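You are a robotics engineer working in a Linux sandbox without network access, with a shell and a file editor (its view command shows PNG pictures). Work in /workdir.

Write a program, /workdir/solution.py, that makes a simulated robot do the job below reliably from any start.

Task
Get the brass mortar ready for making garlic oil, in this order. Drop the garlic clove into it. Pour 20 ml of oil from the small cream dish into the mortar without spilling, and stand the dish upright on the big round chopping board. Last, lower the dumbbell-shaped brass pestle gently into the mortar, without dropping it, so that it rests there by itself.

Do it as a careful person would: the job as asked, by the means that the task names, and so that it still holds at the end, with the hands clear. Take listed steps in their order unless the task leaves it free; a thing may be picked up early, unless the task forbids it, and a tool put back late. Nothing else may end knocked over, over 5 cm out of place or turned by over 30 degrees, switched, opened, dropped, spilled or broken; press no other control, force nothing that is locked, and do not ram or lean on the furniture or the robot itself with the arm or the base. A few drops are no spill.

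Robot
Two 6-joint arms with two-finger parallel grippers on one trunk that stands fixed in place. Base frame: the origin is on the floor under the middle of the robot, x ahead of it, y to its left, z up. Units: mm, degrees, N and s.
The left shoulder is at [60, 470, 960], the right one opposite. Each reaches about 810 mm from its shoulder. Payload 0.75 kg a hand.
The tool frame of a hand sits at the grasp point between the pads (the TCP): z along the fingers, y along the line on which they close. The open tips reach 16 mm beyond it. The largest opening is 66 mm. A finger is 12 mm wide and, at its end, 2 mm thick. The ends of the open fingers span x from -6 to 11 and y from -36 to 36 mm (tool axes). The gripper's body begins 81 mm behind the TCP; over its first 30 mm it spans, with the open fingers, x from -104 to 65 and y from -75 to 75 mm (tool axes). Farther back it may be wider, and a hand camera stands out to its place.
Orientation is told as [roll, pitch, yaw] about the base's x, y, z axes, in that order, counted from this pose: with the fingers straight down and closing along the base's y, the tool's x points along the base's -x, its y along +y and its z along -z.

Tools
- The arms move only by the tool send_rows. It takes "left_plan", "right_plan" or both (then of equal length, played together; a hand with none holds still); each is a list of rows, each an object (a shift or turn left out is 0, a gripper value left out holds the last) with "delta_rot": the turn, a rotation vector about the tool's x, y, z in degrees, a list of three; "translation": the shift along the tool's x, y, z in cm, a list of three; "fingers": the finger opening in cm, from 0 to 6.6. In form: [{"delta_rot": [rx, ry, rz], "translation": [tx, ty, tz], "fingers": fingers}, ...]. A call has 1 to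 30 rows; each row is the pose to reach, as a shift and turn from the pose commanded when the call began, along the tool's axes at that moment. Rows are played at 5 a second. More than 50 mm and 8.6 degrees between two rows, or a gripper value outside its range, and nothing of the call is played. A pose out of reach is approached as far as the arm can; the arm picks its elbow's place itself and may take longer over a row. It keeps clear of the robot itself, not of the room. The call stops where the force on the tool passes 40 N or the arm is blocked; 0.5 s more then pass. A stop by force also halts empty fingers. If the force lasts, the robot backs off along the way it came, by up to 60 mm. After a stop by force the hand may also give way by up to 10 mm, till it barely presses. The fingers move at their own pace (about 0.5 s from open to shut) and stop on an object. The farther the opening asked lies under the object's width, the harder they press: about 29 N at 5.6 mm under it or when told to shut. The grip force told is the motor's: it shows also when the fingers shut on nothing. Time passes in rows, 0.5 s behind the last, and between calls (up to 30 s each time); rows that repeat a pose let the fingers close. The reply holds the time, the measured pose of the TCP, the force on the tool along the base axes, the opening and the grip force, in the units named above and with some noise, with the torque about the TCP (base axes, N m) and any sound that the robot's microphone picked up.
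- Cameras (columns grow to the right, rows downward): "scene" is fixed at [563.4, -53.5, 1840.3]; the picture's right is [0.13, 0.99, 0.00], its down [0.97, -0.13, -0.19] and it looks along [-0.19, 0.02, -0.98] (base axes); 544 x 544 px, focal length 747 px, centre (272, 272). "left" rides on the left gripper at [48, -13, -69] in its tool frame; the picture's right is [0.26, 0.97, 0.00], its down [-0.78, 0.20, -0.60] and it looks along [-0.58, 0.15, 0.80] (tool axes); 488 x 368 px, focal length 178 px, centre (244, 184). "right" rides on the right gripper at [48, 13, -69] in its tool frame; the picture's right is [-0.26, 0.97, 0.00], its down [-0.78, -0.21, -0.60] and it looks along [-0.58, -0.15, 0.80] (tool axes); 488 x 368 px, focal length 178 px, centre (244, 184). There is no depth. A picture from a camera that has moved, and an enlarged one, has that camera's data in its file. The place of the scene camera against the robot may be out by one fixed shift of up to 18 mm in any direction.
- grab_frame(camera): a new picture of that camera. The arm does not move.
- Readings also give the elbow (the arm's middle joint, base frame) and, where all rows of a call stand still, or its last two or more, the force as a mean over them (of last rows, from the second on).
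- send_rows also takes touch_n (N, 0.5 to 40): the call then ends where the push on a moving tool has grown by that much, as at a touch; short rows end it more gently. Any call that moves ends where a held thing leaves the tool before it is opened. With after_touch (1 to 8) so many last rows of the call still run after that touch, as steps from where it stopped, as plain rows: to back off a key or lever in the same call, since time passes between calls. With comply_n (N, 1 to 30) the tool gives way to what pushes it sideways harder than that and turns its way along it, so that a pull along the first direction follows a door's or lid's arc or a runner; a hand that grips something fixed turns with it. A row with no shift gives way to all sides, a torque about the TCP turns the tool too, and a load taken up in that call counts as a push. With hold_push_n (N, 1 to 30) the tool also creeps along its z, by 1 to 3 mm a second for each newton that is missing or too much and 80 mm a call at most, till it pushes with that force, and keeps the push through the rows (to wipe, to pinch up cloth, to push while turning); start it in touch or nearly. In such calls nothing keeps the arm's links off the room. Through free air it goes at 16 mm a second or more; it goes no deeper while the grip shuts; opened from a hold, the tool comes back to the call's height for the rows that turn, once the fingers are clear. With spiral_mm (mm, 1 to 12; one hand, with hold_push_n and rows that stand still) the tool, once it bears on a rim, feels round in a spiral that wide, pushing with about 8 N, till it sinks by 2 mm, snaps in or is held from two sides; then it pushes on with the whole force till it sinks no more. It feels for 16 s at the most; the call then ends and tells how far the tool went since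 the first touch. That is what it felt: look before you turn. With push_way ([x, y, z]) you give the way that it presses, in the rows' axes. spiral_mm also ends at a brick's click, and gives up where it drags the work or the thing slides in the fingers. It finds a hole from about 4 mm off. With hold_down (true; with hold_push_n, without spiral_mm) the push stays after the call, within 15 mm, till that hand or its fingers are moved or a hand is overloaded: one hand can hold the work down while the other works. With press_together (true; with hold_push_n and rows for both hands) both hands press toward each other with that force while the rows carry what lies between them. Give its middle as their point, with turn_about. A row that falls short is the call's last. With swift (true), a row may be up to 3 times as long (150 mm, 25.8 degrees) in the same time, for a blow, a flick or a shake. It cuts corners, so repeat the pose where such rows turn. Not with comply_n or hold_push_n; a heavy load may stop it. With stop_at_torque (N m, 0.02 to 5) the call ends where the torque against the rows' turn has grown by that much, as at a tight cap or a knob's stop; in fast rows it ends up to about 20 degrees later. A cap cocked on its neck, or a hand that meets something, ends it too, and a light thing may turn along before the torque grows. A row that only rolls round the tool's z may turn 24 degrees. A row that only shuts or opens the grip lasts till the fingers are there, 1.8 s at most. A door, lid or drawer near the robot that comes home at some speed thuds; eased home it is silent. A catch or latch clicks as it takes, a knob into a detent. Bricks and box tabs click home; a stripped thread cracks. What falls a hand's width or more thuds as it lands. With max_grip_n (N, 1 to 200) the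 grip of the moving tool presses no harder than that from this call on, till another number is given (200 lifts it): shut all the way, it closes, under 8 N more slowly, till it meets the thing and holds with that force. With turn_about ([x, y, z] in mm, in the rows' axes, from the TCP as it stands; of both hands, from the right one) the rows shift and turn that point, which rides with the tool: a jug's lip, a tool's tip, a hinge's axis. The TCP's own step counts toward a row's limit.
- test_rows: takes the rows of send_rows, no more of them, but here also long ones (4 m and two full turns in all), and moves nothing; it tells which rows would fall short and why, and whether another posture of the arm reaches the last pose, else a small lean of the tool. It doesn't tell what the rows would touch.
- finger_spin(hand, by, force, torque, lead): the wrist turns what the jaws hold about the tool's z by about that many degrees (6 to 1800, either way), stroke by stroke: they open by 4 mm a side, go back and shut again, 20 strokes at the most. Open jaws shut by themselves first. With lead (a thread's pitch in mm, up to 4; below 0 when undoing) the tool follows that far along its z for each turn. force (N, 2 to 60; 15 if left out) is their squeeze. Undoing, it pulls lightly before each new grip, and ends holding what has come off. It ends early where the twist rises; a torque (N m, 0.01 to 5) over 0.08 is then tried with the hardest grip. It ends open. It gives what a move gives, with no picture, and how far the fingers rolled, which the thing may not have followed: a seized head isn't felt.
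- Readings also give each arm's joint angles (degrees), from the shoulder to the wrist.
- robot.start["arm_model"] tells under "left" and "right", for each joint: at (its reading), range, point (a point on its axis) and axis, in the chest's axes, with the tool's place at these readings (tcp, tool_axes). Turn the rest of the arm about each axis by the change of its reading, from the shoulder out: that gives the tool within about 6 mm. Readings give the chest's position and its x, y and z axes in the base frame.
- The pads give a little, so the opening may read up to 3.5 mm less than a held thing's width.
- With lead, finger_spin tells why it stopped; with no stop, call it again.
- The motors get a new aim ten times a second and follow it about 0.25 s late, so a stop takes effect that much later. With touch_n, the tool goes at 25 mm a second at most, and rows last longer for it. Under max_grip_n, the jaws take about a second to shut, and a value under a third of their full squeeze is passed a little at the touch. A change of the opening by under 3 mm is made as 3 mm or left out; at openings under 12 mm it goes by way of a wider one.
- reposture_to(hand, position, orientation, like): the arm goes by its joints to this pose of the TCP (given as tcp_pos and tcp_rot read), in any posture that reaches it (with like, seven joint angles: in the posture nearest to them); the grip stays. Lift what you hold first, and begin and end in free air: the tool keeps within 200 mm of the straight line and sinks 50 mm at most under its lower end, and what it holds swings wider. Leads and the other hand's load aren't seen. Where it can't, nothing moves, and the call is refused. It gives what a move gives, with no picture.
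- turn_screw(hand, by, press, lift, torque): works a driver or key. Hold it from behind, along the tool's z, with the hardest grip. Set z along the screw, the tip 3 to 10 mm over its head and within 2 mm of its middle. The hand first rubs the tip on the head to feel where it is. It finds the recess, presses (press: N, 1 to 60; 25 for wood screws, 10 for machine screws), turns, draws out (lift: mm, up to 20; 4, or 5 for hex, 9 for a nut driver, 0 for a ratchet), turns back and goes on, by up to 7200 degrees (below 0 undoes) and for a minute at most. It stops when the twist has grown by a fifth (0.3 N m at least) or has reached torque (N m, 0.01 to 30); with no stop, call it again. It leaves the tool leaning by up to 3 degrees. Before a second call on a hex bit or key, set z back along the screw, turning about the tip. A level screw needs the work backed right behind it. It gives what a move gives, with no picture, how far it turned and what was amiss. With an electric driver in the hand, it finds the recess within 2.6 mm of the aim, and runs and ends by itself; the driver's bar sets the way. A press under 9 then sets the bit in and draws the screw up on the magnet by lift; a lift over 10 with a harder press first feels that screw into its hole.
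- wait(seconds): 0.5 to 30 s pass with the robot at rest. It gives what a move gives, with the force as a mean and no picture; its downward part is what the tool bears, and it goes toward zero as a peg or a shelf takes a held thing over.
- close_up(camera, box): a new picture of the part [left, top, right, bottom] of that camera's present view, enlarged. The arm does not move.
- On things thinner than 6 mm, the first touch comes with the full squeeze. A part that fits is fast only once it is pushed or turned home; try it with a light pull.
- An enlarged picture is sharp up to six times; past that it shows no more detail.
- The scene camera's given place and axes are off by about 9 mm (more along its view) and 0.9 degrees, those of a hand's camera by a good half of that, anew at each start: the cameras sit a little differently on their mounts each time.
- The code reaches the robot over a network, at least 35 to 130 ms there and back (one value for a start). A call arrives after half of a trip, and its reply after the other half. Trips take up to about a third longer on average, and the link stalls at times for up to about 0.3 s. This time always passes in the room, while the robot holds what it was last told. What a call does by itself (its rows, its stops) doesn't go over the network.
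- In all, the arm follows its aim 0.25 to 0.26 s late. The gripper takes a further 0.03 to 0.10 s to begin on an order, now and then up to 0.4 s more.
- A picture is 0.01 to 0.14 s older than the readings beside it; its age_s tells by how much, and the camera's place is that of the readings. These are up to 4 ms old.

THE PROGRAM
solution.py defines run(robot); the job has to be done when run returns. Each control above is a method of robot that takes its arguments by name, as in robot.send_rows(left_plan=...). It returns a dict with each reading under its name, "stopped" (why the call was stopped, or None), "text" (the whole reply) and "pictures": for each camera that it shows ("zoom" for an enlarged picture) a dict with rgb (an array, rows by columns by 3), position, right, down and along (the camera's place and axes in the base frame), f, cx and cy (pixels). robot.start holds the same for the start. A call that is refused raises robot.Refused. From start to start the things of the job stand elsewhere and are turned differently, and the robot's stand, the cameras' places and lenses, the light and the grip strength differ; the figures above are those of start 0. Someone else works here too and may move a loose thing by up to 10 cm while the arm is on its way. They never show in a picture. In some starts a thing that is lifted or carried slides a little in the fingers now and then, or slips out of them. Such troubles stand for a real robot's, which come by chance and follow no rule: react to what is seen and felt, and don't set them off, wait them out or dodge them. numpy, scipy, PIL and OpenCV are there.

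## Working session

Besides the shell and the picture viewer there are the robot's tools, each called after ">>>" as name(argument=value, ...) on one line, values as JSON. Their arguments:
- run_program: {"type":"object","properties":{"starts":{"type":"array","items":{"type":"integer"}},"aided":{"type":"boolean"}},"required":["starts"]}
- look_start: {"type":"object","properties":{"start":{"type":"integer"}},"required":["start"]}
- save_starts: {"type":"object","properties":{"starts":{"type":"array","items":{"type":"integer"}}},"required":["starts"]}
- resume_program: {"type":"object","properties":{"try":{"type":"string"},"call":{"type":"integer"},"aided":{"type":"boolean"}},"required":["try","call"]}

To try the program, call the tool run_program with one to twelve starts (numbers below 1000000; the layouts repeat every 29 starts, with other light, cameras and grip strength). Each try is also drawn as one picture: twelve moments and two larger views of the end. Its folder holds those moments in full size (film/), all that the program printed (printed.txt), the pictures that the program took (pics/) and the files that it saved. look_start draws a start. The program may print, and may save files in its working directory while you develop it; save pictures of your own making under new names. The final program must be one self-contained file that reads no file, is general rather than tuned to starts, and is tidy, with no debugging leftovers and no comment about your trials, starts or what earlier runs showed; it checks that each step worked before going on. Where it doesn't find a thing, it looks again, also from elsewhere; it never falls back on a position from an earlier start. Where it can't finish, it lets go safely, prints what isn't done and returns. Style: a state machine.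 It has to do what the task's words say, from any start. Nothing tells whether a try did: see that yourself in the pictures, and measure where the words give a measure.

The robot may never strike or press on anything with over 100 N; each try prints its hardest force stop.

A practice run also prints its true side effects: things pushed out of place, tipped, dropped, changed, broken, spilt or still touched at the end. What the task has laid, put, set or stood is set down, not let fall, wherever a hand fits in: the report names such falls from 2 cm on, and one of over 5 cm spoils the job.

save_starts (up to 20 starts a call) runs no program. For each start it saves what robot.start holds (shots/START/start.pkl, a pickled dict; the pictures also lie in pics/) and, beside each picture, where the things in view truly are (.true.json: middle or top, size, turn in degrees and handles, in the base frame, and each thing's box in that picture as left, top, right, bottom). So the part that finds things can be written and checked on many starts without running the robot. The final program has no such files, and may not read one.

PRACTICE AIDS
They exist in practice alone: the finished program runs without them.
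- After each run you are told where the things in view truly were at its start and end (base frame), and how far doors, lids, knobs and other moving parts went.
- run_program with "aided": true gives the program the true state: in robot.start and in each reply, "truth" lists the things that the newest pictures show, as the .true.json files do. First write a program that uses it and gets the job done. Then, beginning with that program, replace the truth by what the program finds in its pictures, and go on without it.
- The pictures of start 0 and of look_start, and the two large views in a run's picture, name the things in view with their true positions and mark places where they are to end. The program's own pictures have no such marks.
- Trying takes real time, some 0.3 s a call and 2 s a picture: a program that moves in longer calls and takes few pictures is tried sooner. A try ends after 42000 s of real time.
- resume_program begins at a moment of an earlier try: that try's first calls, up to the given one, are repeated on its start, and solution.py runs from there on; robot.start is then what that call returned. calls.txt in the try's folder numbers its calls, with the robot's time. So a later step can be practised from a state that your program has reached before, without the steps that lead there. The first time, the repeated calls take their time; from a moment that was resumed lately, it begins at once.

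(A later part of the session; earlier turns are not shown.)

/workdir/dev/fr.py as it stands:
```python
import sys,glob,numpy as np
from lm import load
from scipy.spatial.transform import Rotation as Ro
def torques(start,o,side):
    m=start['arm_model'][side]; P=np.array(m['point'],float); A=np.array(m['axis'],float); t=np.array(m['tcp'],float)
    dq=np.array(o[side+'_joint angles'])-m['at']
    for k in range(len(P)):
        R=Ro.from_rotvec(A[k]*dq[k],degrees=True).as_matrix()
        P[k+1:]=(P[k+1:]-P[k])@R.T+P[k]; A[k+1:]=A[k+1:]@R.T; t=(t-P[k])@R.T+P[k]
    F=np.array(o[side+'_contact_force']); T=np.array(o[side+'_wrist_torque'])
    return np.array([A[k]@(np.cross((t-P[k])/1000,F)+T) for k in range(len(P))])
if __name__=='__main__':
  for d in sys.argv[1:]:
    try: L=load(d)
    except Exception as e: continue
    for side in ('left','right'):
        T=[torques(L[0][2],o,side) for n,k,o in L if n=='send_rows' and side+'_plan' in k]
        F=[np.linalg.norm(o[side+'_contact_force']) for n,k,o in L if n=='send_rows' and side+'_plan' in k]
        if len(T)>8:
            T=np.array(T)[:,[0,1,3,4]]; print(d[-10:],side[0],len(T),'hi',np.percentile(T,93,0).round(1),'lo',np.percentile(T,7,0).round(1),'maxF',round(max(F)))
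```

```bash
cd /workdir; cat src/a_core.py
```

```text
"""Gets a mortar ready for garlic oil: clove in, 20 ml of oil in, dish on the board, pestle in.

Things are found by fitting their known outlines to the pictures. The hands' readings are some
degrees off, so every grasp and every set-down is aimed by the camera of the hand that does it.
The oil is measured from the line where it meets the dish's wall. Units: mm, degrees, N, ml.
"""
import itertools
import math
from collections import Counter
from contextlib import suppress
from dataclasses import dataclass, replace
from enum import Enum
from functools import partial

import cv2
import numpy as np
from scipy.ndimage import gaussian_filter1d
from scipy.spatial.transform import Rotation

UP = np.array([0.0, 0.0, 1.0])
FINGERS_DOWN = np.diag([-1.0, 1.0, -1.0])


# ---------------------------------------------------------------------------------- geometry

def unit(v):
    v = np.asarray(v, float)
    return v / np.maximum(np.linalg.norm(v, axis=-1, keepdims=True), 1e-9)


def turn(vector):
    """Rotation matrix of a rotation vector in degrees."""
    return Rotation.from_rotvec(np.asarray(vector, float), degrees=True).as_matrix()


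def turn_vector(matrix):
    return Rotation.from_matrix(matrix).as_rotvec(degrees=True)


def angle_between(a, b):
    return math.degrees(math.acos(np.clip(unit(a) @ unit(b), -1, 1)))


def aligning(a, b):
    """Smallest rotation that takes direction a to direction b."""
    return turn(unit(np.cross(a, b)) * angle_between(a, b))


def heading(azimuth):
    a = np.radians(azimuth)
    return np.stack([np.cos(a), np.sin(a), np.zeros_like(a)], -1)


def azimuth_of(v):
    return math.degrees(math.atan2(v[1], v[0]))


def wrapped(angle, period=360.0):
    return (angle + period / 2) % period - period / 2


def flat_distance(a, b):
    return np.linalg.norm((np.asarray(a) - b)[..., :2], axis=-1)


def leaning(azimuth, lean, roll=0.0):
    """Tool axes with the fingers leaning from straight down toward an azimuth."""
    return turn(UP * azimuth) @ turn([0, -lean, 0]) @ FINGERS_DOWN @ turn([0, 0, roll])


def grid(xs, ys, zs):
    return np.array(list(itertools.product(xs, ys, zs)), float)


def steps(reach, step):
    count = int(reach // step)
    return np.arange(-count, count + 1) * float(step)


class Pose:
    """A place p and axes R."""

    def __init__(self, p=(0, 0, 0), R=None):
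        self.p = np.array(p, float)
        self.R = np.eye(3) if R is None else np.array(R, float)

    def __matmul__(self, other):
        return Pose(self.outer(other.p), self.R @ other.R)

    def inverse(self):
        return Pose(-self.p @ self.R, self.R.T)

    def outer(self, points):
        return np.asarray(points, float) @ self.R.T + self.p

    def inner(self, points):
        return (np.asarray(points, float) - self.p) @ self.R

    def shifted(self, shift):
        return Pose(self.p + shift, self.R)

    def turned(self, rotation, pivot):
        return Pose(pivot + rotation @ (self.p - pivot), rotation @ self.R)

    def toward(self, other, share):
        rotation = turn(turn_vector(other.R @ self.R.T) * share)
        return Pose(self.p + (other.p - self.p) * share, rotation @ self.R)

    def angle_to(self, other):
        return np.linalg.norm(turn_vector(other.R @ self.R.T))

    def upright(self):
        return Pose(self.p, aligning(self.axis, UP) @ self.R)

    @property
    def axis(self):
        return self.R[:, 2]


# ------------------------------------------------------------------------------------ shapes
# outline(eye) gives points of the outline seen from eye, and their outward normals square to
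# the line of sight, all in the shape's own frame.

def square_to_sight(points, tangents, outward, eye):
    normals = unit(np.cross(points - eye, tangents))
    return normals * np.sign(np.sum(normals * outward, -1))[:, None]


def ring(radius, height, count):
    out = heading(np.arange(count) * 360.0 / count)
    return out * radius + UP * height, np.cross(UP, out), out


def rings(*sections):
    """Points on level rings, each ring given as radius and height."""
    return np.vstack([ring(radius, height, 18)[0] for radius, height in sections])


class Revolved:
    """A turned solid, from (radius, height) pairs, bottom to top."""

    def __init__(self, profile, spacing):
        self.profile = np.array(profile, float)
        self.spacing = spacing
        self.radius, self.height = self.profile.max(0)
        self.levels = np.linspace(0, self.height, 60)
        self.radii = np.interp(self.levels, self.profile[:, 1], self.profile[:, 0])

    def hides(self, eye, points):
        """Whether the lines of sight through the points meet the solid."""
        sight = points - eye
        rise = np.where(np.abs(sight[:, 2:]) < 1e-6, 1e-6, sight[:, 2:])
        share = (self.levels - eye[2]) / rise
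        spread = np.hypot(eye[0] + share * sight[:, :1], eye[1] + share * sight[:, 1:2])
        return np.any((spread < self.radii) & (share > 0), 1)

    def outline(self, eye):
        corners = np.vstack([[0, 0], self.profile, [0, self.height]])
        runs = np.diff(corners, axis=0)
        faces = unit(runs[:, ::-1] * [1, -1])
        away, bearing = math.hypot(eye[0], eye[1]), azimuth_of(eye)
        parts = []
        for k in range(1, len(corners) - 1):
            radius, height = corners[k]
            points, tangents, out = ring(radius, height, max(12, int(6.3 * radius / self.spacing)))
            sides = [out * face[0] + UP * face[1] for face in faces[k - 1:k + 1]]
            facing = [np.sum(side * (eye - points), 1) for side in sides]
            keep = facing[0] * facing[1] < 0
            parts.append((points[keep], tangents[keep], (sides[0] + sides[1])[keep]))
            if faces[k][0] < 0.05:
                continue
            cosine = (radius - faces[k][1] * (eye[2] - height) / faces[k][0]) / max(away, 1e-6)
            if abs(cosine) < 1:
                count = max(1, round(np.linalg.norm(runs[k]) / self.spacing))
                along = corners[k] + np.outer((np.arange(count) + 0.5) / count, runs[k])
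                for side in (-1, 1):
                    out = heading(bearing + side * math.degrees(math.acos(cosine)))
                    parts.append((along[:, :1] * out + along[:, 1:] * UP,
                                  np.tile(runs[k][0] * out + runs[k][1] * UP, (count, 1)),
                                  np.tile(faces[k][0] * out + faces[k][1] * UP, (count, 1))))
        points, tangents, outward = (np.vstack(column) for column in zip(*parts))
        normals = square_to_sight(points, tangents, outward, eye)
        free = ~self.hides(eye, points + normals)
        return points[free], normals[free]


class Ellipsoid:
    def __init__(self, half_axes):
        self.half_axes = np.array(half_axes, float)

    def outline(self, eye):
        eye = eye / self.half_axes
        distance = np.linalg.norm(eye)
        points = ring(math.sqrt(1 - distance ** -2), 1 / distance, 48)[0] @ aligning(UP, eye).T
        return points * self.half_axes, unit(points / self.half_axes)


class Edges:
    """Straight edges, each given as start, end and outward direction."""

    def __init__(self, edges, count):
        start, end, outward = (np.repeat(np.array(column, float), count, 0) for column in zip(*edges))
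        share = np.tile((np.arange(count) + 0.5) / count, len(edges))[:, None]
        self.points, self.tangents, self.outward = start + (end - start) * share, end - start, outward

    def outline(self, eye):
        return self.points, square_to_sight(self.points, self.tangents, self.outward, eye)


class Faceted:
    """A cone of flat facets, from its rim at height zero down to its foot."""

    def __init__(self, rim_radius, foot_radius, depth, sides):
        rim, foot = ring(rim_radius, 0, sides)[0], ring(foot_radius, -depth, sides)[0]
        next_rim, next_foot = np.roll(rim, -1, 0), np.roll(foot, -1, 0)
        self.rim, self.faces = rim, np.cross(next_rim - rim, rim - foot)
        self.edges = Edges(list(zip(rim, next_rim, unit(self.faces) + UP))
                           + list(zip(foot, next_foot, unit(self.faces) - UP))
                           + list(zip(rim, foot, self.faces + np.roll(self.faces, 1, 0))), 8)

    def outline(self, eye):
        facing = np.sum(self.faces * (eye - self.rim), 1) > 0
        keep = np.repeat(np.concatenate([~facing, facing, facing != np.roll(facing, 1)]), 8)
        points, normals = self.edges.outline(eye)
        return points[keep], normals[keep]


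def fingertips(opening):
    """The edges of both open fingers that a hand's camera sees, in the tool frame."""
    edges = []
    for side in (-1, 1):
        far, near, top, far_root, near_root = (
            (x, side * (opening / 2 + y), z) for x, y, z in
            ((-1.9, 0.1, 15), (8.3, 0.6, 16), (8.3, -0.8, 16), (-9.7, 2, -10), (13.7, 10, -10)))
        edges += [(far, near, (0, -side, 1)), (far, far_root, (-1, -side, 0)),
                  (top, near_root, (1, side, 0))]
    return Edges(edges, 12)


def finger_hulls(opening):
    """For each finger, points that enclose it, in the tool frame."""
    corners = np.array([(-3, -1, 17), (9.5, -1, 17), (9.5, 3, 17), (-3, 3, 17),
                        (-27, 2, -64), (23, 2, -55), (23, 31, -50), (-27, 90, -64)])
    return [(corners + [0, opening / 2, 0]) * [1, side, 1] for side in (-1, 1)]


# ------------------------------------------------------------------------------------ vision

BLOWN_OUT, FLAT = 248, 1e-5


def colour_channels(rgb, grain):
    """Measures of brightness and colour, all flat where the picture is blown out."""
    smooth = np.minimum(cv2.GaussianBlur(rgb.astype(np.float32), (0, 0), 0.7), BLOWN_OUT)
    red, green, blue = cv2.split(smooth)
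    light, white = np.log(smooth.mean(2) + 40), np.log(blue + 40)
    ivory = np.log(green + 10) - 0.6 * np.log(red + 10) - 0.4 * np.log(blue + 10)
    hue = green / (red + 1)
    gold = np.clip(np.log((red + green + 20) / (2 * blue + 20)) * 3.5 - 0.5, 0, 1)
    plain = np.clip(2.5 - 20 * np.abs(ivory), 0, 1) * np.clip(smooth.mean(2) / 20 - 1.5, 0, 1)
    return {"light": light, "dark": -light, "white": white, "yellow": -white,
            "ivory": cv2.GaussianBlur(ivory, (0, 0), grain), "amber": np.tanh((ivory - 0.02) * 8) / 2,
            "gold": gold * np.clip((hue - 0.5) * 10, 0, 1) * np.clip((1.15 - hue) * 10, 0, 1),
            "plain": plain, "pale": plain * np.clip(smooth.mean(2) / 40 - 2, 0, 1)}


class View:
    """A picture with its camera, and channels that can be read at points in space."""

    def __init__(self, picture, correction=Pose()):
        self.eye = correction.outer(picture["position"])
        self.axes = np.array([picture[k] for k in ("right", "down", "along")]) @ correction.R.T
        self.focal = float(picture["f"])
        self.centre = np.array([picture["cx"], picture["cy"]], float)
        self.rgb = np.asarray(picture["rgb"])
        self.size = np.array(self.rgb.shape[1::-1])
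        self.channels = colour_channels(self.rgb, grain=max(0.3, self.focal / 700))

    def pixels(self, points):
        local = (np.asarray(points, float) - self.eye) @ self.axes.T
        return self.centre + self.focal * local[..., :2] / np.maximum(local[..., 2:], 1.0)

    def read(self, channel, points):
        """Values at the points; NaN outside the picture and where it is masked."""
        uv = np.clip(self.pixels(points) - 0.5, -9, 9999).astype(np.float32).reshape(-1, 2)
        count = len(uv)
        uv = np.resize(uv, (count // 1024 + 1, 1024, 2))
        values = cv2.remap(self.channels[channel], uv, None, cv2.INTER_LINEAR,
                           borderMode=cv2.BORDER_CONSTANT, borderValue=math.nan)
        return values.ravel()[:count].reshape(np.shape(points)[:-1])

    def mask(self, points):
        """Blanks out the convex hull of the points."""
        hull = cv2.convexHull(np.clip(self.pixels(points), -20000, 20000).astype(np.int32))
        covered = cv2.fillConvexPoly(np.zeros(self.rgb.shape[:2], np.uint8), hull, 1) > 0
        for values in self.channels.values():
            values[covered] = math.nan

    def outline(self, shape, pose):
        points, normals = shape.outline(pose.inner(self.eye))
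        return pose.outer(points), normals @ pose.R.T

    def edges(self, channel, points, normals, width, either_way=False):
        """Offsets along the normals at which the channel falls most steeply, and the falls."""
        pixel = np.median(np.linalg.norm(points - self.eye, axis=1)) / self.focal
        step = max(width / 12, pixel / 2)
        offsets = steps(width + 4 * step, step)
        values = self.read(channel, points[:, None] + normals[:, None] * offsets[:, None])
        fall = -gaussian_filter1d(values, 1.3, axis=1, order=1, mode="nearest", truncate=2.5) * 4
        seen = np.abs(fall[:, len(offsets) // 2]) > FLAT
        fall = np.nan_to_num(np.abs(fall) if either_way else fall)
        best = np.argmax((fall * np.exp(-0.5 * (offsets / width) ** 2))[:, 3:-3], 1) + 3
        before, peak, after = (fall[np.arange(len(best)), best + k] for k in (-1, 0, 1))
        between = np.clip(0.5 * (before - after) / np.minimum(before - 2 * peak + after, -1e-9), -1, 1)
        return offsets[best] + between * step, np.where(seen, peak, math.nan)


def robust_solve(rows, targets, scale, prior_rows, prior_targets):
    """Least squares in which targets far beyond scale count little."""
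    solution = np.zeros(rows.shape[1])
    for loosening in (4, 2, 1, 1, 1):
        weights = 1 / (1 + ((targets - rows @ solution) / (scale * loosening)) ** 2) / scale
        solution = np.linalg.lstsq(np.vstack([rows * weights[:, None], prior_rows]),
                                   np.concatenate([targets * weights, prior_targets]), rcond=None)[0]
    return solution


@dataclass(frozen=True, eq=False)
class Model:
    """How a thing shows: its shape, the channel that falls at its outline, and how clearly."""
    name: str
    shape: object
    hull: np.ndarray
    channel: str
    least_fall: float
    tolerance: float
    step: float
    enough: float
    either_way: bool = False
    spins: tuple = (0,)
    marks: tuple = ()
    filling: str = ""
    other_looks: tuple = ()
    shift_sd: tuple = (40, 40, 15)
    turn_sd: tuple = (4, 4, 90)

    @property
    def radius(self):
        return self.hull[:, 0].max()

    @property
    def foot(self):
        return self.hull[:, 2].min()

    @property
    def top(self):
        return self.hull[:, 2].max()


@dataclass
class Fit:
    pose: Pose
    agreement: float
    seen: float


def refine(view, model, pose, widths, prior):
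    """Pulls a model onto the picture's edges; its sds tell how firmly the prior pose holds it."""
    stiffness = np.diag(3 / np.concatenate([model.shift_sd, np.radians(model.turn_sd)]))
    for width in widths:
        points, normals = view.outline(model.shape, pose)
        if len(points) < 8:
            return Fit(pose, 0.0, 0.0)
        offsets, falls = view.edges(model.channel, points, normals, width, model.either_way)
        found = falls > model.least_fall
        rows = np.hstack([normals, np.cross(points - pose.p, normals)])
        back = np.concatenate([prior.p - pose.p, np.radians(turn_vector(prior.R @ pose.R.T))])
        change = robust_solve(rows[found], offsets[found], max(width / 5, model.tolerance / 2),
                              stiffness, stiffness @ back)
        pose = Pose(pose.p + change[:3], turn(np.degrees(change[3:])) @ pose.R)
    close = max(model.tolerance, 0.7 * np.linalg.norm(pose.p - view.eye) / view.focal)
    agreeing = found & (np.abs(offsets - rows @ change) < close)
    seen = ~np.isnan(falls)
    return Fit(pose, agreeing.sum() / max(seen.sum(), 1), seen.mean())


def seen_mean(values):
    """The mean of each row without its NaNs, marked down where few values are left."""
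    return np.nansum(values, 1) / np.maximum(np.sum(~np.isnan(values), 1), 0.45 * values.shape[1])


def likeness(view, model, pose, shifts):
    """For each shift of the pose, how well the picture's contrasts match the model, up to 1."""
    points, normals = view.outline(model.shape, pose)
    if len(points) < 8:
        return np.zeros(len(shifts))
    thinned = slice(None, None, len(points) // 48 + 1)
    points, margin = points[thinned], normals[thinned] * model.step
    pairs = [(model.channel, points - margin, points + margin, 3 * model.least_fall, model.either_way)]
    pairs += [(channel, pose.outer(inside), pose.outer(outside), 0.15, False)
              for channel, inside, outside in model.marks]
    scores = []
    for channel, inside, outside, softness, either_way in pairs:
        gain = view.read(channel, inside + shifts[:, None]) - view.read(channel, outside + shifts[:, None])
        gain[np.abs(gain) < FLAT] = math.nan
        scores.append(seen_mean(np.tanh((np.abs(gain) if either_way else gain) / softness)))
    if not model.filling:
        return np.mean(scores, 0)
    return np.mean(scores, 0) * seen_mean(view.read(model.filling, points - 2 * margin + shifts[:, None])) ** 2


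def candidates(view, model, guess, reach, ground):
    """The likeliest poses within reach of the guess: on its own level, or else on the ground."""
    half = min(reach, 20 * model.step)
    tile = grid(steps(half, model.step), steps(half, model.step), [0])
    centres = steps(reach + half - 1, 2 * half)
    found = []
    for centre in grid(centres, centres, [0]):
        shifts = tile[np.linalg.norm(tile + centre, axis=1) <= reach]
        if ground:
            shifts[:, 2] = ground(guess.p + centre + shifts) - guess.p[2]
            shifts = shifts[~np.isnan(shifts[:, 2])]
        for spin in model.spins if len(shifts) else ():
            pose = guess.shifted(centre) @ Pose(R=turn(UP * spin))
            scores = likeness(view, model, pose, shifts)
            found.append((scores.max(), pose.shifted(shifts[np.argmax(scores)])))
    return [pose for _, pose in sorted(found, key=lambda entry: -entry[0])[:6]]


def fits(view, model, guess, reach, ground):
    """Poses near the guess that the picture bears out, each after its merit; 1 is enough."""
    for pose in candidates(view, model, guess, reach, ground):
        sight = unit(pose.p - view.eye)
        near = grid(*[steps(2 * model.step, model.step / 2)] * 2, [0])
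        shifts = np.vstack([near + sight * depth for depth in steps(1.5 * model.shift_sd[2], model.step)])
        start = pose.shifted(shifts[np.argmax(likeness(view, model, pose, shifts))])
        for widths in ((2, 1.5, 1, 0.7, 0.5, 0.5, 0.5), (1, 0.7, 0.5, 0.5, 0.5)):
            fit = refine(view, model, start, np.array(widths) * model.step, pose)
            if fit.seen > 0.3 and angle_between(fit.pose.axis, guess.axis) < 3 * model.turn_sd[0]:
                merit = fit.agreement * likeness(view, model, fit.pose, np.zeros((1, 3)))[0]
                yield merit / model.enough, fit.pose


def matches(view, model, guess, reach, ground=None):
    """The fits of all the model's looks, the best first and one to a place."""
    found = [fit for look in (model, *model.other_looks) for fit in fits(view, look, guess, reach, ground)]
    distinct = []
    for merit, pose in sorted(found, key=lambda entry: -entry[0]):
        if all(flat_distance(pose.p, other.p) > 8 * model.step for _, other in distinct):
            distinct.append((merit, pose))
    return distinct


def find(view, model, guesses, reach):
    """The model's best pose near any of the guesses, or None where the picture does not show it."""
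    found = [match for guess in guesses for match in matches(view, model, guess, reach)]
    merit, pose = max(found, key=lambda entry: entry[0], default=(0, None))
    return pose if merit >= 1 else None


# ------------------------------------------------------------------------------------ things

MORTAR_FLOOR = 16.0
CLOVE_SIZE = (16.0, 9.5, 8.5)

BOARD = Model("board", Revolved([(176.4, 0), (177.8, 3), (177.8, 13), (175.7, 16)], 8),
              rings((178, 0), (178, 16)), "light", least_fall=0.08, tolerance=1.2, step=6, enough=0.25)

MORTAR = Model("mortar", Revolved([(48.3, 0), (46.8, 5), (44.8, 15), (50.3, 35), (56, 55), (60.1, 70),
                                   (61.4, 74), (57.5, 77)], 4), rings((49, 0), (62, 77)), "amber",
               least_fall=0.06, tolerance=1.0, step=4, enough=0.35, filling="gold")

PESTLE = Model("pestle", Revolved([(14, 0), (19.6, 4), (19.2, 12), (18.1, 25), (15.9, 40), (11.8, 58),
                                   (10.3, 80), (10.3, 135), (12.4, 147), (15.1, 157), (11.9, 164),
                                   (5.8, 168)], 3), rings((21, 0), (17, 84), (16, 168)), "yellow",
               least_fall=0.05, tolerance=1.0, step=3, enough=0.5, filling="gold")

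HELD_PESTLE = replace(PESTLE, enough=0.2, shift_sd=(15, 15, 15))

HANDLE_START = 95.0
HANDLE = replace(PESTLE, shape=Revolved([(10.3, 0), (10.3, 40), (12.4, 52), (15.1, 62), (11.9, 69), (5.8, 73)], 3),
                 enough=0.4, turn_sd=(7, 7, 90))

CLOVE_ON_BRASS = Model("clove", Ellipsoid(CLOVE_SIZE), rings((18, -8.5), (18, 8.5)), "white", least_fall=0.06,
                       tolerance=1.2, step=2, enough=0.35, spins=tuple(range(0, 180, 30)),
                       shift_sd=(40, 40, 4), turn_sd=(3, 3, 90))

CLOVE_IN_GLARE = replace(CLOVE_ON_BRASS, least_fall=0.035, enough=0.33, either_way=True, filling="pale",
                         marks=(("light", rings((28, -8)), rings((1.2, 0)) * CLOVE_SIZE),))

CLOVE = replace(CLOVE_ON_BRASS, channel="ivory", least_fall=0.004, enough=0.55, filling="plain",
                other_looks=(CLOVE_IN_GLARE,))

DISH = Model("dish", Faceted(47.3, 28, 32.7, 18), rings((30, -32.7), (49, 2)), "white", least_fall=0.03,
             tolerance=0.5, step=3, enough=0.4, spins=(0, 10),
             marks=(("amber", rings((22, -17)), rings((42, -3))),))

DISH_ON_PALE = replace(DISH, enough=0.3, either_way=True)

HELD_DISH = replace(DISH_ON_PALE, enough=0.55, shift_sd=(5, 5, 5), turn_sd=(5, 5, 20))


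# --------------------------------------------------------------------------------------- oil
# The inside of the dish is a cone with a flat floor; heights count from its rim.

WALL_RADIUS, WALL_SLOPE, FLOOR_HEIGHT, LIP_HEIGHT = 43.45, 0.595, -29.5, 1.3
LIP_RADIUS = WALL_RADIUS + WALL_SLOPE * LIP_HEIGHT


@dataclass
class Oil:
    """The oil's surface in the dish's frame: the points whose part along up equals level."""
    up: np.ndarray
    level: float

    @classmethod
    def holding(cls, volume, up):
        levels = np.linspace(-45, 5, 101)
        return cls(up, np.interp(volume, [cls(up, level).volume for level in levels], levels))

    @classmethod
    def brimming(cls, up):
        return cls(up, LIP_HEIGHT * up[2] - LIP_RADIUS * math.hypot(up[0], up[1]))

    @property
    def volume(self):
        heights, thickness = np.linspace(FLOOR_HEIGHT, LIP_HEIGHT, 300, retstep=True)
        radii = WALL_RADIUS + WALL_SLOPE * heights
        slant = max(math.hypot(self.up[0], self.up[1]), 1e-4)
        angles = np.arccos(np.clip((heights * self.up[2] - self.level) / (slant * radii), -1, 1))
        areas = radii ** 2 * (angles - np.sin(2 * angles) / 2)
        return np.sum(areas[1:] + areas[:-1]) / 2 * thickness / 1000

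    def shore(self, eye):
        """Visible points of the oil's edge, their normals, and how far a rise of 1 mm moves them."""
        out = heading(np.arange(0, 360, 2.0))
        foot = out * (WALL_RADIUS + WALL_SLOPE * FLOOR_HEIGHT) + UP * FLOOR_HEIGHT
        climb = out * WALL_SLOPE + UP
        rise = (self.level - foot @ self.up) / (climb @ self.up)
        points = foot + climb * rise[:, None]
        faces = unit(UP * WALL_SLOPE - out)
        dry, uphill = rise < 0, unit(self.up * [1, 1, 0])
        overshoot = (foot[dry] @ self.up - self.level) / (uphill @ self.up)
        points[dry], faces[dry], climb[dry] = foot[dry] - uphill * overshoot[:, None], UP, uphill
        normals = square_to_sight(points, np.cross(self.up, faces), climb, eye)
        gain = np.sum(climb * normals, 1) / (climb @ self.up)
        crossing = points + (eye - points) * (LIP_HEIGHT - points[:, 2:]) / (eye[2] - points[:, 2:])
        free = np.hypot(crossing[:, 0], crossing[:, 1]) < LIP_RADIUS - 2.5
        return points[free], normals[free], gain[free]


def gauge(view, dish):
    """The oil that a nearly upright dish is seen to hold; None if that is unclear."""
    eye, up = dish.inner(view.eye), dish.R.T @ UP

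    def contrast(oil):
        points, normals, _ = oil.shore(eye)
        inside, outside = (view.read("yellow", dish.outer(points + normals * k)) for k in (-1, 1))
        return np.nansum(np.tanh((inside - outside) / 0.4))

    levels = np.arange(*(Oil.holding(volume, up).level for volume in (5, 85)), 0.5)
    oil = max((Oil(up, level) for level in levels), key=contrast)
    across = aligning(UP, up)[:, :2]
    stiffness = np.diag([0.01, 60, 60])
    for width in (3, 2, 1.5, 1, 1, 0.7):
        points, normals, gain = oil.shore(eye)
        if len(points) < 30:
            return None
        offsets, falls = view.edges("yellow", dish.outer(points), normals @ dish.R.T, width)
        found = falls > 0.06
        rows = gain[:, None] * np.column_stack([np.ones(len(points)), -points @ across])
        change = robust_solve(rows[found], offsets[found], max(width / 5, 0.25),
                              stiffness, stiffness @ np.append(0, -oil.up @ across))
        oil = Oil(unit(oil.up + across @ change[1:]), oil.level + change[0])
    agreeing = found & (np.abs(offsets - rows @ change) < 0.6)
    return oil if agreeing.sum() > max(35, 0.65 * np.sum(~np.isnan(falls))) else None
```

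```bash
cd /workdir; cat dev/trace.py; cat dev/n.sh; cat dev/st1.py; ./dev/n.sh 018_start6 pick_pestle
```

```text
# ---- development harness (not part of the final program)
import pickle as _pickle, time as _time, traceback as _tb
LOG=[]; NOTES=[]; VERBOSE=True
def say(*a):
    NOTES.append(' '.join(str(np.round(x,2).tolist()) if isinstance(x,(np.ndarray,float,np.floating)) else str(x) for x in a))
class _Rec:
    def __init__(s,r): s._r=r; s.start=r.start; s.Refused=r.Refused; LOG.append(('start',{},r.start)); s.t=0; s.truth={t['name']:t for t in r.start.get('truth',[])}
    def __getattr__(s,n):
        def f(**k):
            o=getattr(s._r,n)(**k); LOG.append((n,k,o)); s.t=o.get('time',s.t)
            s.truth.update({t['name']:t for t in o.get('truth') or []})
            if n=='send_rows':
                h='left' if 'left_plan' in k else 'right'; last=k[h+'_plan'][-1]
                say(f'   #{len(LOG)-1} {h[0]} n{len(k[h+"_plan"])} d',np.round(np.array(last.get('translation',[0,0,0]))*10,1),'->',o[h+'_tcp_pos'],o[h+'_tcp_rot'],'F',o[h+'_contact_force'],'op',o[h+'_opening'],o[h+'_gripper_force'],'q',[round(q) for i,q in enumerate(o[h+'_joint angles']) if i!=2],o['stopped'] or '','t',o['time'])
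            if n=='send_rows' and 'right_plan' in k and 15<o['right_opening']<25 and 'pestle' in s.truth: NOTES[-1]+=' TRUE %s %s'%(s.truth['pestle']['centre'],s.truth['pestle']['tilt']) # TRUTHLINE
            return o
        return f
MATCHES=[]
_matches=matches
def matches(view,model,guess,reach,*a):
    t=_time.process_time(); r=_matches(view,model,guess,reach,*a); m,p=r[0] if r else (0.,None)
    key=f' ? #{len(LOG)-1} {model.name}'
    if NOTES[-1].startswith(key) and MATCHES[-1]['name']==model.name and m<=MATCHES[-1]['merit']: return r
    if NOTES[-1].startswith(key): NOTES.pop(); MATCHES.pop()
    say(f' ? #{len(LOG)-1}',model.name,'reach',reach,'merit',[round(float(x[0]),2) for x in r],*(() if p is None else (p.p.round(1),'moved',(p.p-guess.p).round(1),'tilt',angle_between(p.axis,UP))),'cpu',_time.process_time()-t)
    MATCHES.append(dict(i=len(LOG)-1,name=model.name,eye=view.eye,axes=view.axes,guess=(guess.p,guess.R),reach=reach,merit=m,pose=None if p is None else (p.p,p.R),pts=None if p is None else view.pixels(view.outline(model.shape,p)[0])))
    return r
_gauge=gauge
def gauge(view,dish,*a,**k):
    o=_gauge(view,dish,*a,**k)
    say(f' ~ #{len(LOG)-1} oil',*(('unclear',) if o is None else (o.volume,'dish tilt',angle_between(dish.axis,UP),'oil tilt',angle_between(o.up,UP),'off',angle_between(dish.R@o.up,UP))))
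    MATCHES.append(dict(i=len(LOG)-1,name='oil',eye=view.eye,axes=view.axes,pose=(dish.p,dish.R),volume=o and o.volume,pts=None if o is None else view.pixels(dish.outer(o.shore(dish.inner(view.eye))[0]))))
    return o
_cal=Arm.calibrate
def _calibrate(s): _cal(s); say(' cal',s.side,s.camera.shift,float(s.camera_trust))
Arm.calibrate=_calibrate
_run=run
def run(robot):
    r=_Rec(robot); globals()['ROBOT']=r
    try: _run(r)
    except Exception: print(_tb.format_exc()); NOTES.append(_tb.format_exc())
    finally:
        _pickle.dump(LOG,open('log.pkl','wb')); _pickle.dump(MATCHES,open('matches.pkl','wb')); open('notes.txt','w').write('\n'.join(NOTES)+'\n')
#!/bin/bash
# compact notes of a run: n.sh RUNDIR [from-state]
sed -n "/== ${2:-survey}/,\$p" /workdir/runs/$1/notes.txt | sed -E 's/\.0([],])/\1/g; s/, /,/g; s/ cpu [0-9.]+//; s/^ +/ /' | cut -c1-${3:-190}
from stress import *
from lm import load
from fr import torques
L=load('/workdir/runs/'+sys.argv[1])
class R: start=L[0][2]
arm=Arm(R,'right')
print(arm.upper_arm,arm.forearm,arm.hand,arm.shoulder)
def sh(p):
    s=arm.span(p); return math.degrees(math.asin(s[2]/np.linalg.norm(s)))+arm.elbow(p)/2
prev=None
for i,(n,k,o) in enumerate(L):
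    if n=='send_rows' and 'right_plan' in k:
        if i>=int(sys.argv[2]) and i<=int(sys.argv[3]):
            arm.note(prev); p0=arm.read; P=[p0]+[p0@Pose(np.array(r['translation'])*10,turn(r['delta_rot'])) for r in k['right_plan']]
            P=[P[j] for j in np.linspace(0,len(P)-1,5).astype(int)]; arm.note(o)
            print(i,'el',*['%.0f'%arm.elbow(p) for p in P],'-> %.0f'%arm.elbow(arm.read),'| sh',*['%.0f'%sh(p) for p in P],'-> %.0f'%sh(arm.read),'| tau',torques(L[0][2],o,'right')[[1,3]].round(1),'F %.0f'%np.linalg.norm(o['right_contact_force']),(o['stopped'] or '')[:18])
        prev=o
if len(sys.argv)>4: print(L[int(sys.argv[4])][2]['text'])
== pick_pestle
 ? #143 mortar reach 12 merit [2.78] [538.9,35.4,868.2] moved [-15.4,-3.3,10.1] tilt 1.07
 ? #144 mortar reach 15 merit [2.78] [538.9,35.3,868.4] moved [-0,-0,2.6] tilt 1.13
 ? #144 clove reach 33 merit [1.55] [559.7,58.7,892.9] moved [20.6,23,-0] tilt 1.08
 #145 r n13 d [-219.5,188.9,176.8] -> [438.8,-73,1028.8] [-0.1,-39.7,46.5] F [-11.5,-11.5,-2.4] op 65.7 0.0 q [46,13,88,0,40,0]  t 206.8
 ? #146 mortar reach 30 merit [2.53] [561.3,40.1,854.9] moved [22.4,4.7,-10.9] tilt 0.83
 ? #147 mortar reach 12 merit [2.35] [558.3,37.1,857.5] moved [-3,-3,2.6] tilt 0.86
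 #148 l n11 d [-139.6,-120.8,212.7] -> [426.5,153.2,993.6] [1.6,-49.1,-42] F [-8.8,7.9,0.3] op 65.7 0.1 q [41,1,116,-4,14,4]  t 210.1
 ? #149 mortar reach 40 merit [1.44] [549,36.3,868.8] moved [-9.4,1.8,13] tilt 0.69
 ? #150 mortar reach 12 merit [1.71] [543.8,40.7,871.8] moved [-5.2,4.4,2.9] tilt 0.08
 ? #151 pestle reach 12 merit [1.78] [646.3,-105.9,863.1] moved [-0.3,1.2,13.2] tilt 1.23
 #152 r n7 d [-3.5,-182.6,24.7] -> [583.9,-181.7,1012.3] [3.8,-61.6,48.8] F [-16,-4.3,0] op 65.7 0.0 q [20,21,90,71,31,-83]  t 212.8
 cal right [-3.08,2.5,-5.3] 0.72
 ? #154 pestle reach 30 merit [1.96] [654,-76.1,853.1] moved [7.7,29.8,3.3] tilt 2.79
 ? #155 pestle reach 12 merit [1.8] [648.9,-81.7,852.7] moved [-5.1,-5.6,-0.4] tilt 2.82
 #156 r n8 d [-12.1,1.8,73.3] -> [626.6,-126.3,988.1] [9.2,-61.6,43.1] F [-17.9,-8,0.2] op 65.7 0.0 q [24,34,74,64,29,-72]  t 215.7
 ? #157 pestle reach 12 merit [1.59] [654.5,-92.4,846.6] moved [0.6,-4.5,-4.4] tilt 1.18
 #158 r n7 d [0.3,-1.6,51.5] -> [655.7,-90.7,963.6] [7.9,-60.6,44.8] F [-23,-10.1,1.5] op 65.7 0.1 q [26,45,58,54,31,-60]  t 217.9
 ? #159 pestle reach 12 merit [1.64] [654.2,-93.6,846.7] moved [-1.5,-3.9,-0.8] tilt 0.99
 #160 r n1 d [2.2,-1.8,-2.3] -> [654.1,-91.2,961.8] [8.5,-59.3,44.4] F [-20.7,-8.5,-0.4] op 65.7 0.1 q [26,45,57,52,32,-57]  t 219.0
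 #161 r n1 d [-0.1,-2.6,-2] -> [655.3,-93.6,963.2] [9.4,-59.4,43.7] F [-17,-6.1,1.4] op 65.7 0.0 q [25,45,57,52,32,-58]  t 219.9
 ? #162 pestle reach 12 merit [1.46] [655.2,-94,845.8] moved [-0.9,-0.9,-0.9] tilt 0.81
 #163 r n2 d [0,0,0] -> [656.3,-94.2,963.1] [8.8,-59.7,44.2] F [-0.8,-0.7,3] op 21.9 6.8 q [25,46,57,53,32,-58]  t 224.3 TRUE [655,-100,934] 0
 #164 r n2 d [0,0,0] -> [656.5,-94.3,962.9] [9.1,-59.5,43.7] F [-1.2,-1.4,2.2] op 21.6 22.0 q [25,46,57,52,32,-58]  t 225.4 TRUE [655,-100,934] 0
== set_pestle
 ? #165 mortar reach 40 merit [1.52] [563.1,31.6,853.2] moved [4.8,-2.9,-2.6] tilt 0.12
 ? #166 mortar reach 12 merit [1.63] [558.6,35,855.7] moved [-4.5,3.4,2.5] tilt 0.26
 #167 r n15 d [-106.5,14.8,-76] -> [653.6,-95.9,963.3] [9.6,-59.4,43.5] F [-10.9,-5,-1.4] op 21.6 21.8 q [25,45,58,53,32,-58] stopped in row 9 (right hand): the force on the tool passed its 
!! the right arm met too much force or was blocked
== set_pestle
 ? #168 mortar reach 40 merit [1.53] [563.3,30.9,854.1] moved [4.4,-3.6,-2.3] tilt 0.29
 ? #169 mortar reach 12 merit [1.71] [558.6,34.7,856.5] moved [-4.6,3.9,2.4] tilt 0.07
 #170 r n24 d [-106.2,15.4,-76.1] -> [650.8,-97.5,963.7] [9.7,-59.4,43.4] F [-10.1,-4.7,-0.8] op 21.6 21.1 q [25,44,60,54,32,-59] stopped in row 11 (right hand): the force on the tool passed
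!! the right arm met too much force or was blocked
== set_pestle
 ? #171 mortar reach 40 merit [1.63] [563.3,31.2,854.5] moved [4.5,-3.5,-2.3] tilt 0.15
 ? #172 mortar reach 12 merit [1.7] [558.9,34.6,856.6] moved [-4.4,3.3,2.2] tilt 0.1
 #173 r n30 d [-89.3,13.1,-64] -> [647.3,-98.3,964] [9.4,-59.6,44.1] F [0.6,-0.9,-0.3] op 21.6 21.2 q [25,43,61,55,32,-61] stopped in row 18 (right hand): the force on the tool passed its li
!! the right arm met too much force or was blocked
== set_pestle
 ? #174 mortar reach 40 merit [1.62] [563.3,31.2,854.4] moved [4.3,-3.5,-2.2] tilt 0.41
 ? #175 mortar reach 12 merit [1.73] [558.9,34.7,856.7] moved [-4.4,3.5,2.3] tilt 0.08
 #176 r n30 d [-74.3,10.7,-52.9] -> [641,-101.1,1019.6] [8.5,-64,44.5] F [15.5,7.5,-10.3] op 21.6 21.2 q [25,38,63,57,31,-62]  t 242.7 TRUE [643,-106,991] 6
 #177 r n17 d [-33.2,3.8,-20.1] -> [637.7,-104.1,1058.7] [6.6,-67.3,46.2] F [18.9,9.4,-6.3] op 21.6 21.0 q [25,34,63,58,31,-62]  t 246.8 TRUE [641,-108,1032] 9
 #178 r n18 d [-32,2,-15.2] -> [635.9,-105.7,1090.5] [2.9,-69.7,49.6] F [5.2,2.5,-11.3] op 21.6 20.9 q [25,32,62,57,31,-62]  t 251.1 TRUE [640,-109,1064] 12
 #179 r n30 d [-2.4,80.6,23.9] -> [586.3,-39.6,1094] [3.3,-69.1,55.8] F [-2.5,-2,-12.5] op 21.6 21.2 q [32,32,61,54,32,-59]  t 257.7 TRUE [590,-41,1068] 11
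 #180 r n29 d [-5.5,73.6,30.8] -> [533.9,21.3,1116.6] [3.1,-70,62.9] F [-19.4,-16.4,-8.3] op 21.6 21.3 q [39,32,57,51,34,-55]  t 264.2 TRUE [537,23,1092] 12
 ? #181 mortar reach 40 merit [2.04] [562.3,31.9,854.9] moved [3.6,-2.8,-1.7] tilt 0.97
 ? #182 mortar reach 12 merit [2.14] [558.4,34.6,856.9] moved [-4,2.7,1.9] tilt 0.28
 ? #183 pestle reach 12 merit [2.35] [555.7,31.2,1002.5] moved [4.2,-3.8,1.2] tilt 12.56
 #184 r n29 d [44.4,-4.8,35.5] -> [545.3,37.3,1064.7] [9,-63.1,58.1] F [-12.5,-10.2,-4.4] op 21.6 21.2 q [39,41,48,43,39,-45]  t 271.6 TRUE [544,38,1039] 5
 ? #185 mortar reach 40 merit [1.64] [562.7,31.5,855.4] moved [3.8,-2.7,-2.2] tilt 0.81
 ? #186 mortar reach 12 merit [1.65] [558.8,34.4,857.7] moved [-3.9,2.9,2.3] tilt 0.17
 ? #187 pestle reach 12 merit [3.31] [556,39.4,948.6] moved [4.9,-0.1,20.1] tilt 6.16
 #188 r n27 d [45.2,-5.8,25.6] -> [548.4,41.3,1013.5] [9.7,-58.8,58.1] F [-6.3,-3.5,-1] op 21.6 21.4 q [39,45,48,42,40,-46]  t 278.6 TRUE [546,41,987] 1
 #189 r n18 d [0,0,0] -> [546.5,41.2,993.6] [9.8,-59.4,57.9] F [6.7,4.1,4.7] op 21.6 21.1 q [39,45,53,47,36,-51]  t 282.8 TRUE [545,40,967] 1
 #190 r n9 d [0,0,0] -> [546.5,41.4,993.6] [9.8,-59.5,57.9] F [3.7,1.8,4.6] op 21.6 21.3 q [39,45,53,47,36,-51]  t 285.3 TRUE [545,40,967] 1
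pestle foot [1.52,5.29,2.93] spot [-12,0,16] clove [20.82,23.42,24.49] tilt 2.74
 #191 r n2 d [0,0,0] -> [546.4,41.5,993.4] [9.8,-59.5,57.9] F [-2.4,-2.4,1.3] op 65.7 0.1 q [39,45,53,47,36,-52]  t 286.5
 #192 r n30 d [17.9,1.7,-57.1] -> [521.1,-8.9,985] [11.6,-58.8,56.5] F [19.7,14,-3.3] op 65.7 0.2 q [37,34,74,60,33,-68]  t 293.2
 #193 r n30 d [22.6,2.5,-69.5] -> [492.9,-74,1005.2] [10.5,-60.3,57.2] F [15.3,11.8,-4] op 65.7 0.2 q [32,21,92,71,34,-82]  t 299.8
 #194 r n5 d [0.7,0.1,-2.2] -> [491.9,-76.1,1005.4] [10.5,-60.3,57.2] F [16.1,12.1,-3.3] op 65.7 0.1 q [32,20,93,72,34,-82]  t 301.5
== check_pestle
 ? #195 mortar reach 40 merit [1.48] [564,30.4,855.5] moved [5,-3.8,-2.7] tilt 0.16
 ? #196 mortar reach 12 merit [1.81] [559.3,34.1,858.1] moved [-4.7,3.7,2.6] tilt 0.28
 ? #197 mortar reach 40 merit [1.52] [562.9,30.8,854.8] moved [4.1,-3.5,-2.5] tilt 0.49
 ? #198 mortar reach 12 merit [1.73] [558.6,34.5,857.4] moved [-4.3,3.6,2.6] tilt 0.01
 ? #199 pestle reach 21 merit [1.69] [556.1,33.7,968.1] moved [-2.5,-0.8,-0.3] tilt 1.05
 #200 r n30 d [41.6,57.2,-253] -> [345.4,-280.5,1097.9] [7,-23.6,33.6] F [1.1,0.8,-9.6] op 65.7 0.1 q [28,-18,105,10,70,-8]  t 309.2
 #201 r n15 d [60.6,-23.4,-65.1] -> [296,-350.6,1131.4] [2.4,-11.8,26.4] F [3.2,1.9,-6.3] op 65.7 0.2 q [25,-24,101,3,92,-2]  t 312.8
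 #202 l n11 d [40.7,62.8,-278.3] -> [287.1,350.9,1142] [0,-19.4,-27] F [-0.8,-1.3,-9.4] op 65.7 0.1 q [28,-30,104,0,86,1]  t 315.8
```

```bash
cd /workdir/dev; python3 st1.py 018_start6 150 195 167; cat fr.py; cat pt1.py
```

```text
305.84559830084197 299.99654998016223 199.8115362034935 [  60.1 -470.2  960. ]
152 el 76 77 82 81 79 -> 79 | sh 66 66 66 62 58 -> 58 | tau [-1.   3.3] F 17 
156 el 79 77 71 65 62 -> 62 | sh 58 56 52 47 45 -> 45 | tau [-0.8  3.4] F 20 
158 el 62 62 57 50 47 -> 47 | sh 45 44 41 36 34 -> 34 | tau [-1.4  3.2] F 25 
160 el 47 47 47 47 46 -> 46 | sh 34 34 34 34 34 -> 34 | tau [-0.   3.7] F 22 
161 el 46 46 46 46 46 -> 46 | sh 34 34 34 34 34 -> 34 | tau [-1.2  2.2] F 18 
163 el 46 46 46 46 46 -> 46 | sh 34 34 34 34 34 -> 34 | tau [-1.8 -0.9] F 3 
164 el 46 46 46 46 46 -> 46 | sh 34 34 34 34 34 -> 34 | tau [-1.5 -0.7] F 3 
167 el 46 46 47 47 46 -> 47 | sh 34 35 39 43 44 -> 34 | tau [0.7 2.4] F 12 stopped in row 9 (
170 el 47 48 49 48 47 -> 48 | sh 34 36 40 44 45 -> 35 | tau [0.4 2.1] F 11 stopped in row 11 
173 el 48 49 50 50 49 -> 50 | sh 35 36 39 42 45 -> 36 | tau [0.2 0.1] F 1 stopped in row 18 
176 el 50 50 51 51 51 -> 52 | sh 36 37 39 41 44 -> 41 | tau [8.  2.2] F 20 
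177 el 52 52 52 52 52 -> 52 | sh 41 43 44 44 45 -> 45 | tau [6.5 0.7] F 22 
178 el 52 52 51 51 50 -> 51 | sh 45 45 46 46 47 -> 47 | tau [8.3 4.7] F 13 
179 el 51 51 51 51 50 -> 50 | sh 47 47 47 47 46 -> 47 | tau [8. 6.] F 13 
180 el 50 49 48 47 46 -> 46 | sh 47 46 46 45 44 -> 47 | tau [1.8 5.7] F 27 
184 el 46 45 43 40 38 -> 37 | sh 47 46 43 40 38 -> 38 | tau [1.5 3.4] F 17 
188 el 37 37 38 38 38 -> 37 | sh 38 38 37 35 35 -> 34 | tau [0.3 1.3] F 7 
189 el 37 37 37 37 37 -> 41 | sh 34 34 34 34 34 -> 34 | tau [-2.8 -2.9] F 9 
190 el 41 41 41 41 41 -> 42 | sh 34 34 34 34 34 -> 34 | tau [-2.8 -2.4] F 6 
191 el 42 42 42 42 42 -> 42 | sh 34 34 34 34 34 -> 34 | tau [-1.1 -0.2] F 4 
192 el 42 43 49 55 63 -> 63 | sh 34 36 39 43 47 -> 46 | tau [ 2.9 -3.1] F 24 
193 el 63 69 75 79 81 -> 81 | sh 46 50 54 56 58 -> 59 | tau [ 3.1 -2.5] F 20 
194 el 81 81 81 81 81 -> 82 | sh 59 59 59 59 59 -> 59 | tau [ 2.8 -3. ] F 20 
time: 228.0
left_tcp_pos: [428.1, 150.2, 995.6]
left_tcp_rot: [1.5, -49.6, -42.1]
left_contact_force: [-1.6, 3.4, -1.2]
left_wrist_torque: [-0.35, -0.29, -0.01]
left_opening: 65.7
left_gripper_force: 0.0
left_joint angles: [41.4, 1.4, 0.0, 115.0, -4.3, 14.2, 3.7]
left_elbow: [110.0, 426.0, 1258.9]
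right_tcp_pos: [653.6, -95.9, 963.3]
right_tcp_rot: [9.6, -59.4, 43.5]
right_contact_force: [-10.9, -5.0, -1.4]
right_wrist_torque: [0.14, -0.22, -0.22]
right_opening: 21.6
right_gripper_force: 21.8
right_joint angles: [25.3, 44.7, 0.0, 58.2, 52.7, 32.0, -58.3]
right_elbow: [288.9, -362.0, 1131.1]
right joints allow a turn about the tool's z of: [230.0, -110.0]
chest position: [0.0, -0.2, 960.0]
chest axes: [[1.0, 0.0, 0.0], [0.0, 1.0, 0.0], [0.0, 0.0, 1.0]]
stops so far: 1, the hardest at 40 N
stopped in row 9 (right hand): the force on the tool passed its limit at 40 N (the readings are from after the stop); the commanded pose is now the measured one
import sys,glob,numpy as np
from lm import load
from scipy.spatial.transform import Rotation as Ro
def torques(start,o,side):
    m=start['arm_model'][side]; P=np.array(m['point'],float); A=np.array(m['axis'],float); t=np.array(m['tcp'],float)
    dq=np.array(o[side+'_joint angles'])-m['at']
    for k in range(len(P)):
        R=Ro.from_rotvec(A[k]*dq[k],degrees=True).as_matrix()
        P[k+1:]=(P[k+1:]-P[k])@R.T+P[k]; A[k+1:]=A[k+1:]@R.T; t=(t-P[k])@R.T+P[k]
    F=np.array(o[side+'_contact_force']); T=np.array(o[side+'_wrist_torque'])
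    return np.array([A[k]@(np.cross((t-P[k])/1000,F)+T) for k in range(len(P))])
if __name__=='__main__':
  for d in sys.argv[1:]:
    try: L=load(d)
    except Exception as e: continue
    for side in ('left','right'):
        T=[torques(L[0][2],o,side) for n,k,o in L if n=='send_rows' and side+'_plan' in k]
        F=[np.linalg.norm(o[side+'_contact_force']) for n,k,o in L if n=='send_rows' and side+'_plan' in k]
        if len(T)>8:
            T=np.array(T)[:,[0,1,3,4]]; print(d[-10:],side[0],len(T),'hi',np.percentile(T,93,0).round(1),'lo',np.percentile(T,7,0).round(1),'maxF',round(max(F)))
from stress import *
from lm import load
class R: start=load('/workdir/runs/017_start6')[0][2]
arm=Arm(R,'right')
for m in ((445,-105),(495,-55),(545,-55),(545,-5),(545,45)):
    mortar=Pose([*m,866+16]); pestle=Pose([m[0]+110,m[1]-145,850])
    rows=[]
    for lean in range(44,69,3):
        for t in nearest_first(30,10):
            g=[pestle_grip(arm.bearing(e.p)+t,lean,e) for e in (pestle,mortar)]
            g.append(g[0]@Pose([0,0,-110]))
            rows.append((round(min(arm.ease(p) for p in g),1),lean,int(t),[round(arm.ease(p)) for p in g],[round(arm.elbow(p)) for p in g]))
    print(m)
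    for r in sorted(rows,key=lambda r:-min(12,r[0]))[:5]: print('   ',*r)
```

```bash
cd /workdir; for r in runs/01[5-8]_*; do echo $r $(grep -c '^!!' $r/notes.txt) $(grep -h '^!!' $r/notes.txt | sort | uniq -c | tr '\n' ';'); done; cat runs/018_start6/printed.txt | tail -20; ls runs/018_start6
```

```text
runs/015_start0 0
runs/015_start1 5 5 !! the mortar is not to be seen where it was;
runs/015_start2 11 1 !! the level of the oil is not clear; 4 !! the pestle has not come to rest on anything; 1 !! the pestle is not in the mortar; 5 !! the pestle is nowhere to be seen;
runs/015_start3 0
runs/016_start1 0
runs/016_start2 0
runs/016_start4 0
runs/016_start5 0
runs/016_start6 5 5 !! the right arm cannot reach there;
runs/016_start7 0
runs/017_start1008 0
runs/017_start2009 0
runs/017_start3010 0
runs/017_start4011 0
runs/017_start5012 0
runs/017_start6 4 4 !! the right arm met too much force or was blocked;
runs/017_start6013 5 5 !! the left arm cannot reach there;
runs/017_start7014 0
runs/018_start1008 0
runs/018_start19 0
runs/018_start6 3 3 !! the right arm met too much force or was blocked;
runs/018_start6013 0
Could not lower the pestle into the mortar: the right arm met too much force or was blocked.
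Could not lower the pestle into the mortar: the right arm met too much force or was blocked.
Could not lower the pestle into the mortar: the right arm met too much force or was blocked.
Done: the mortar holds the clove, 21.2 ml of oil and the pestle.
calls.txt
film
film.png
log.pkl
matches.pkl
notes.txt
pics
printed.txt
solution.py
```

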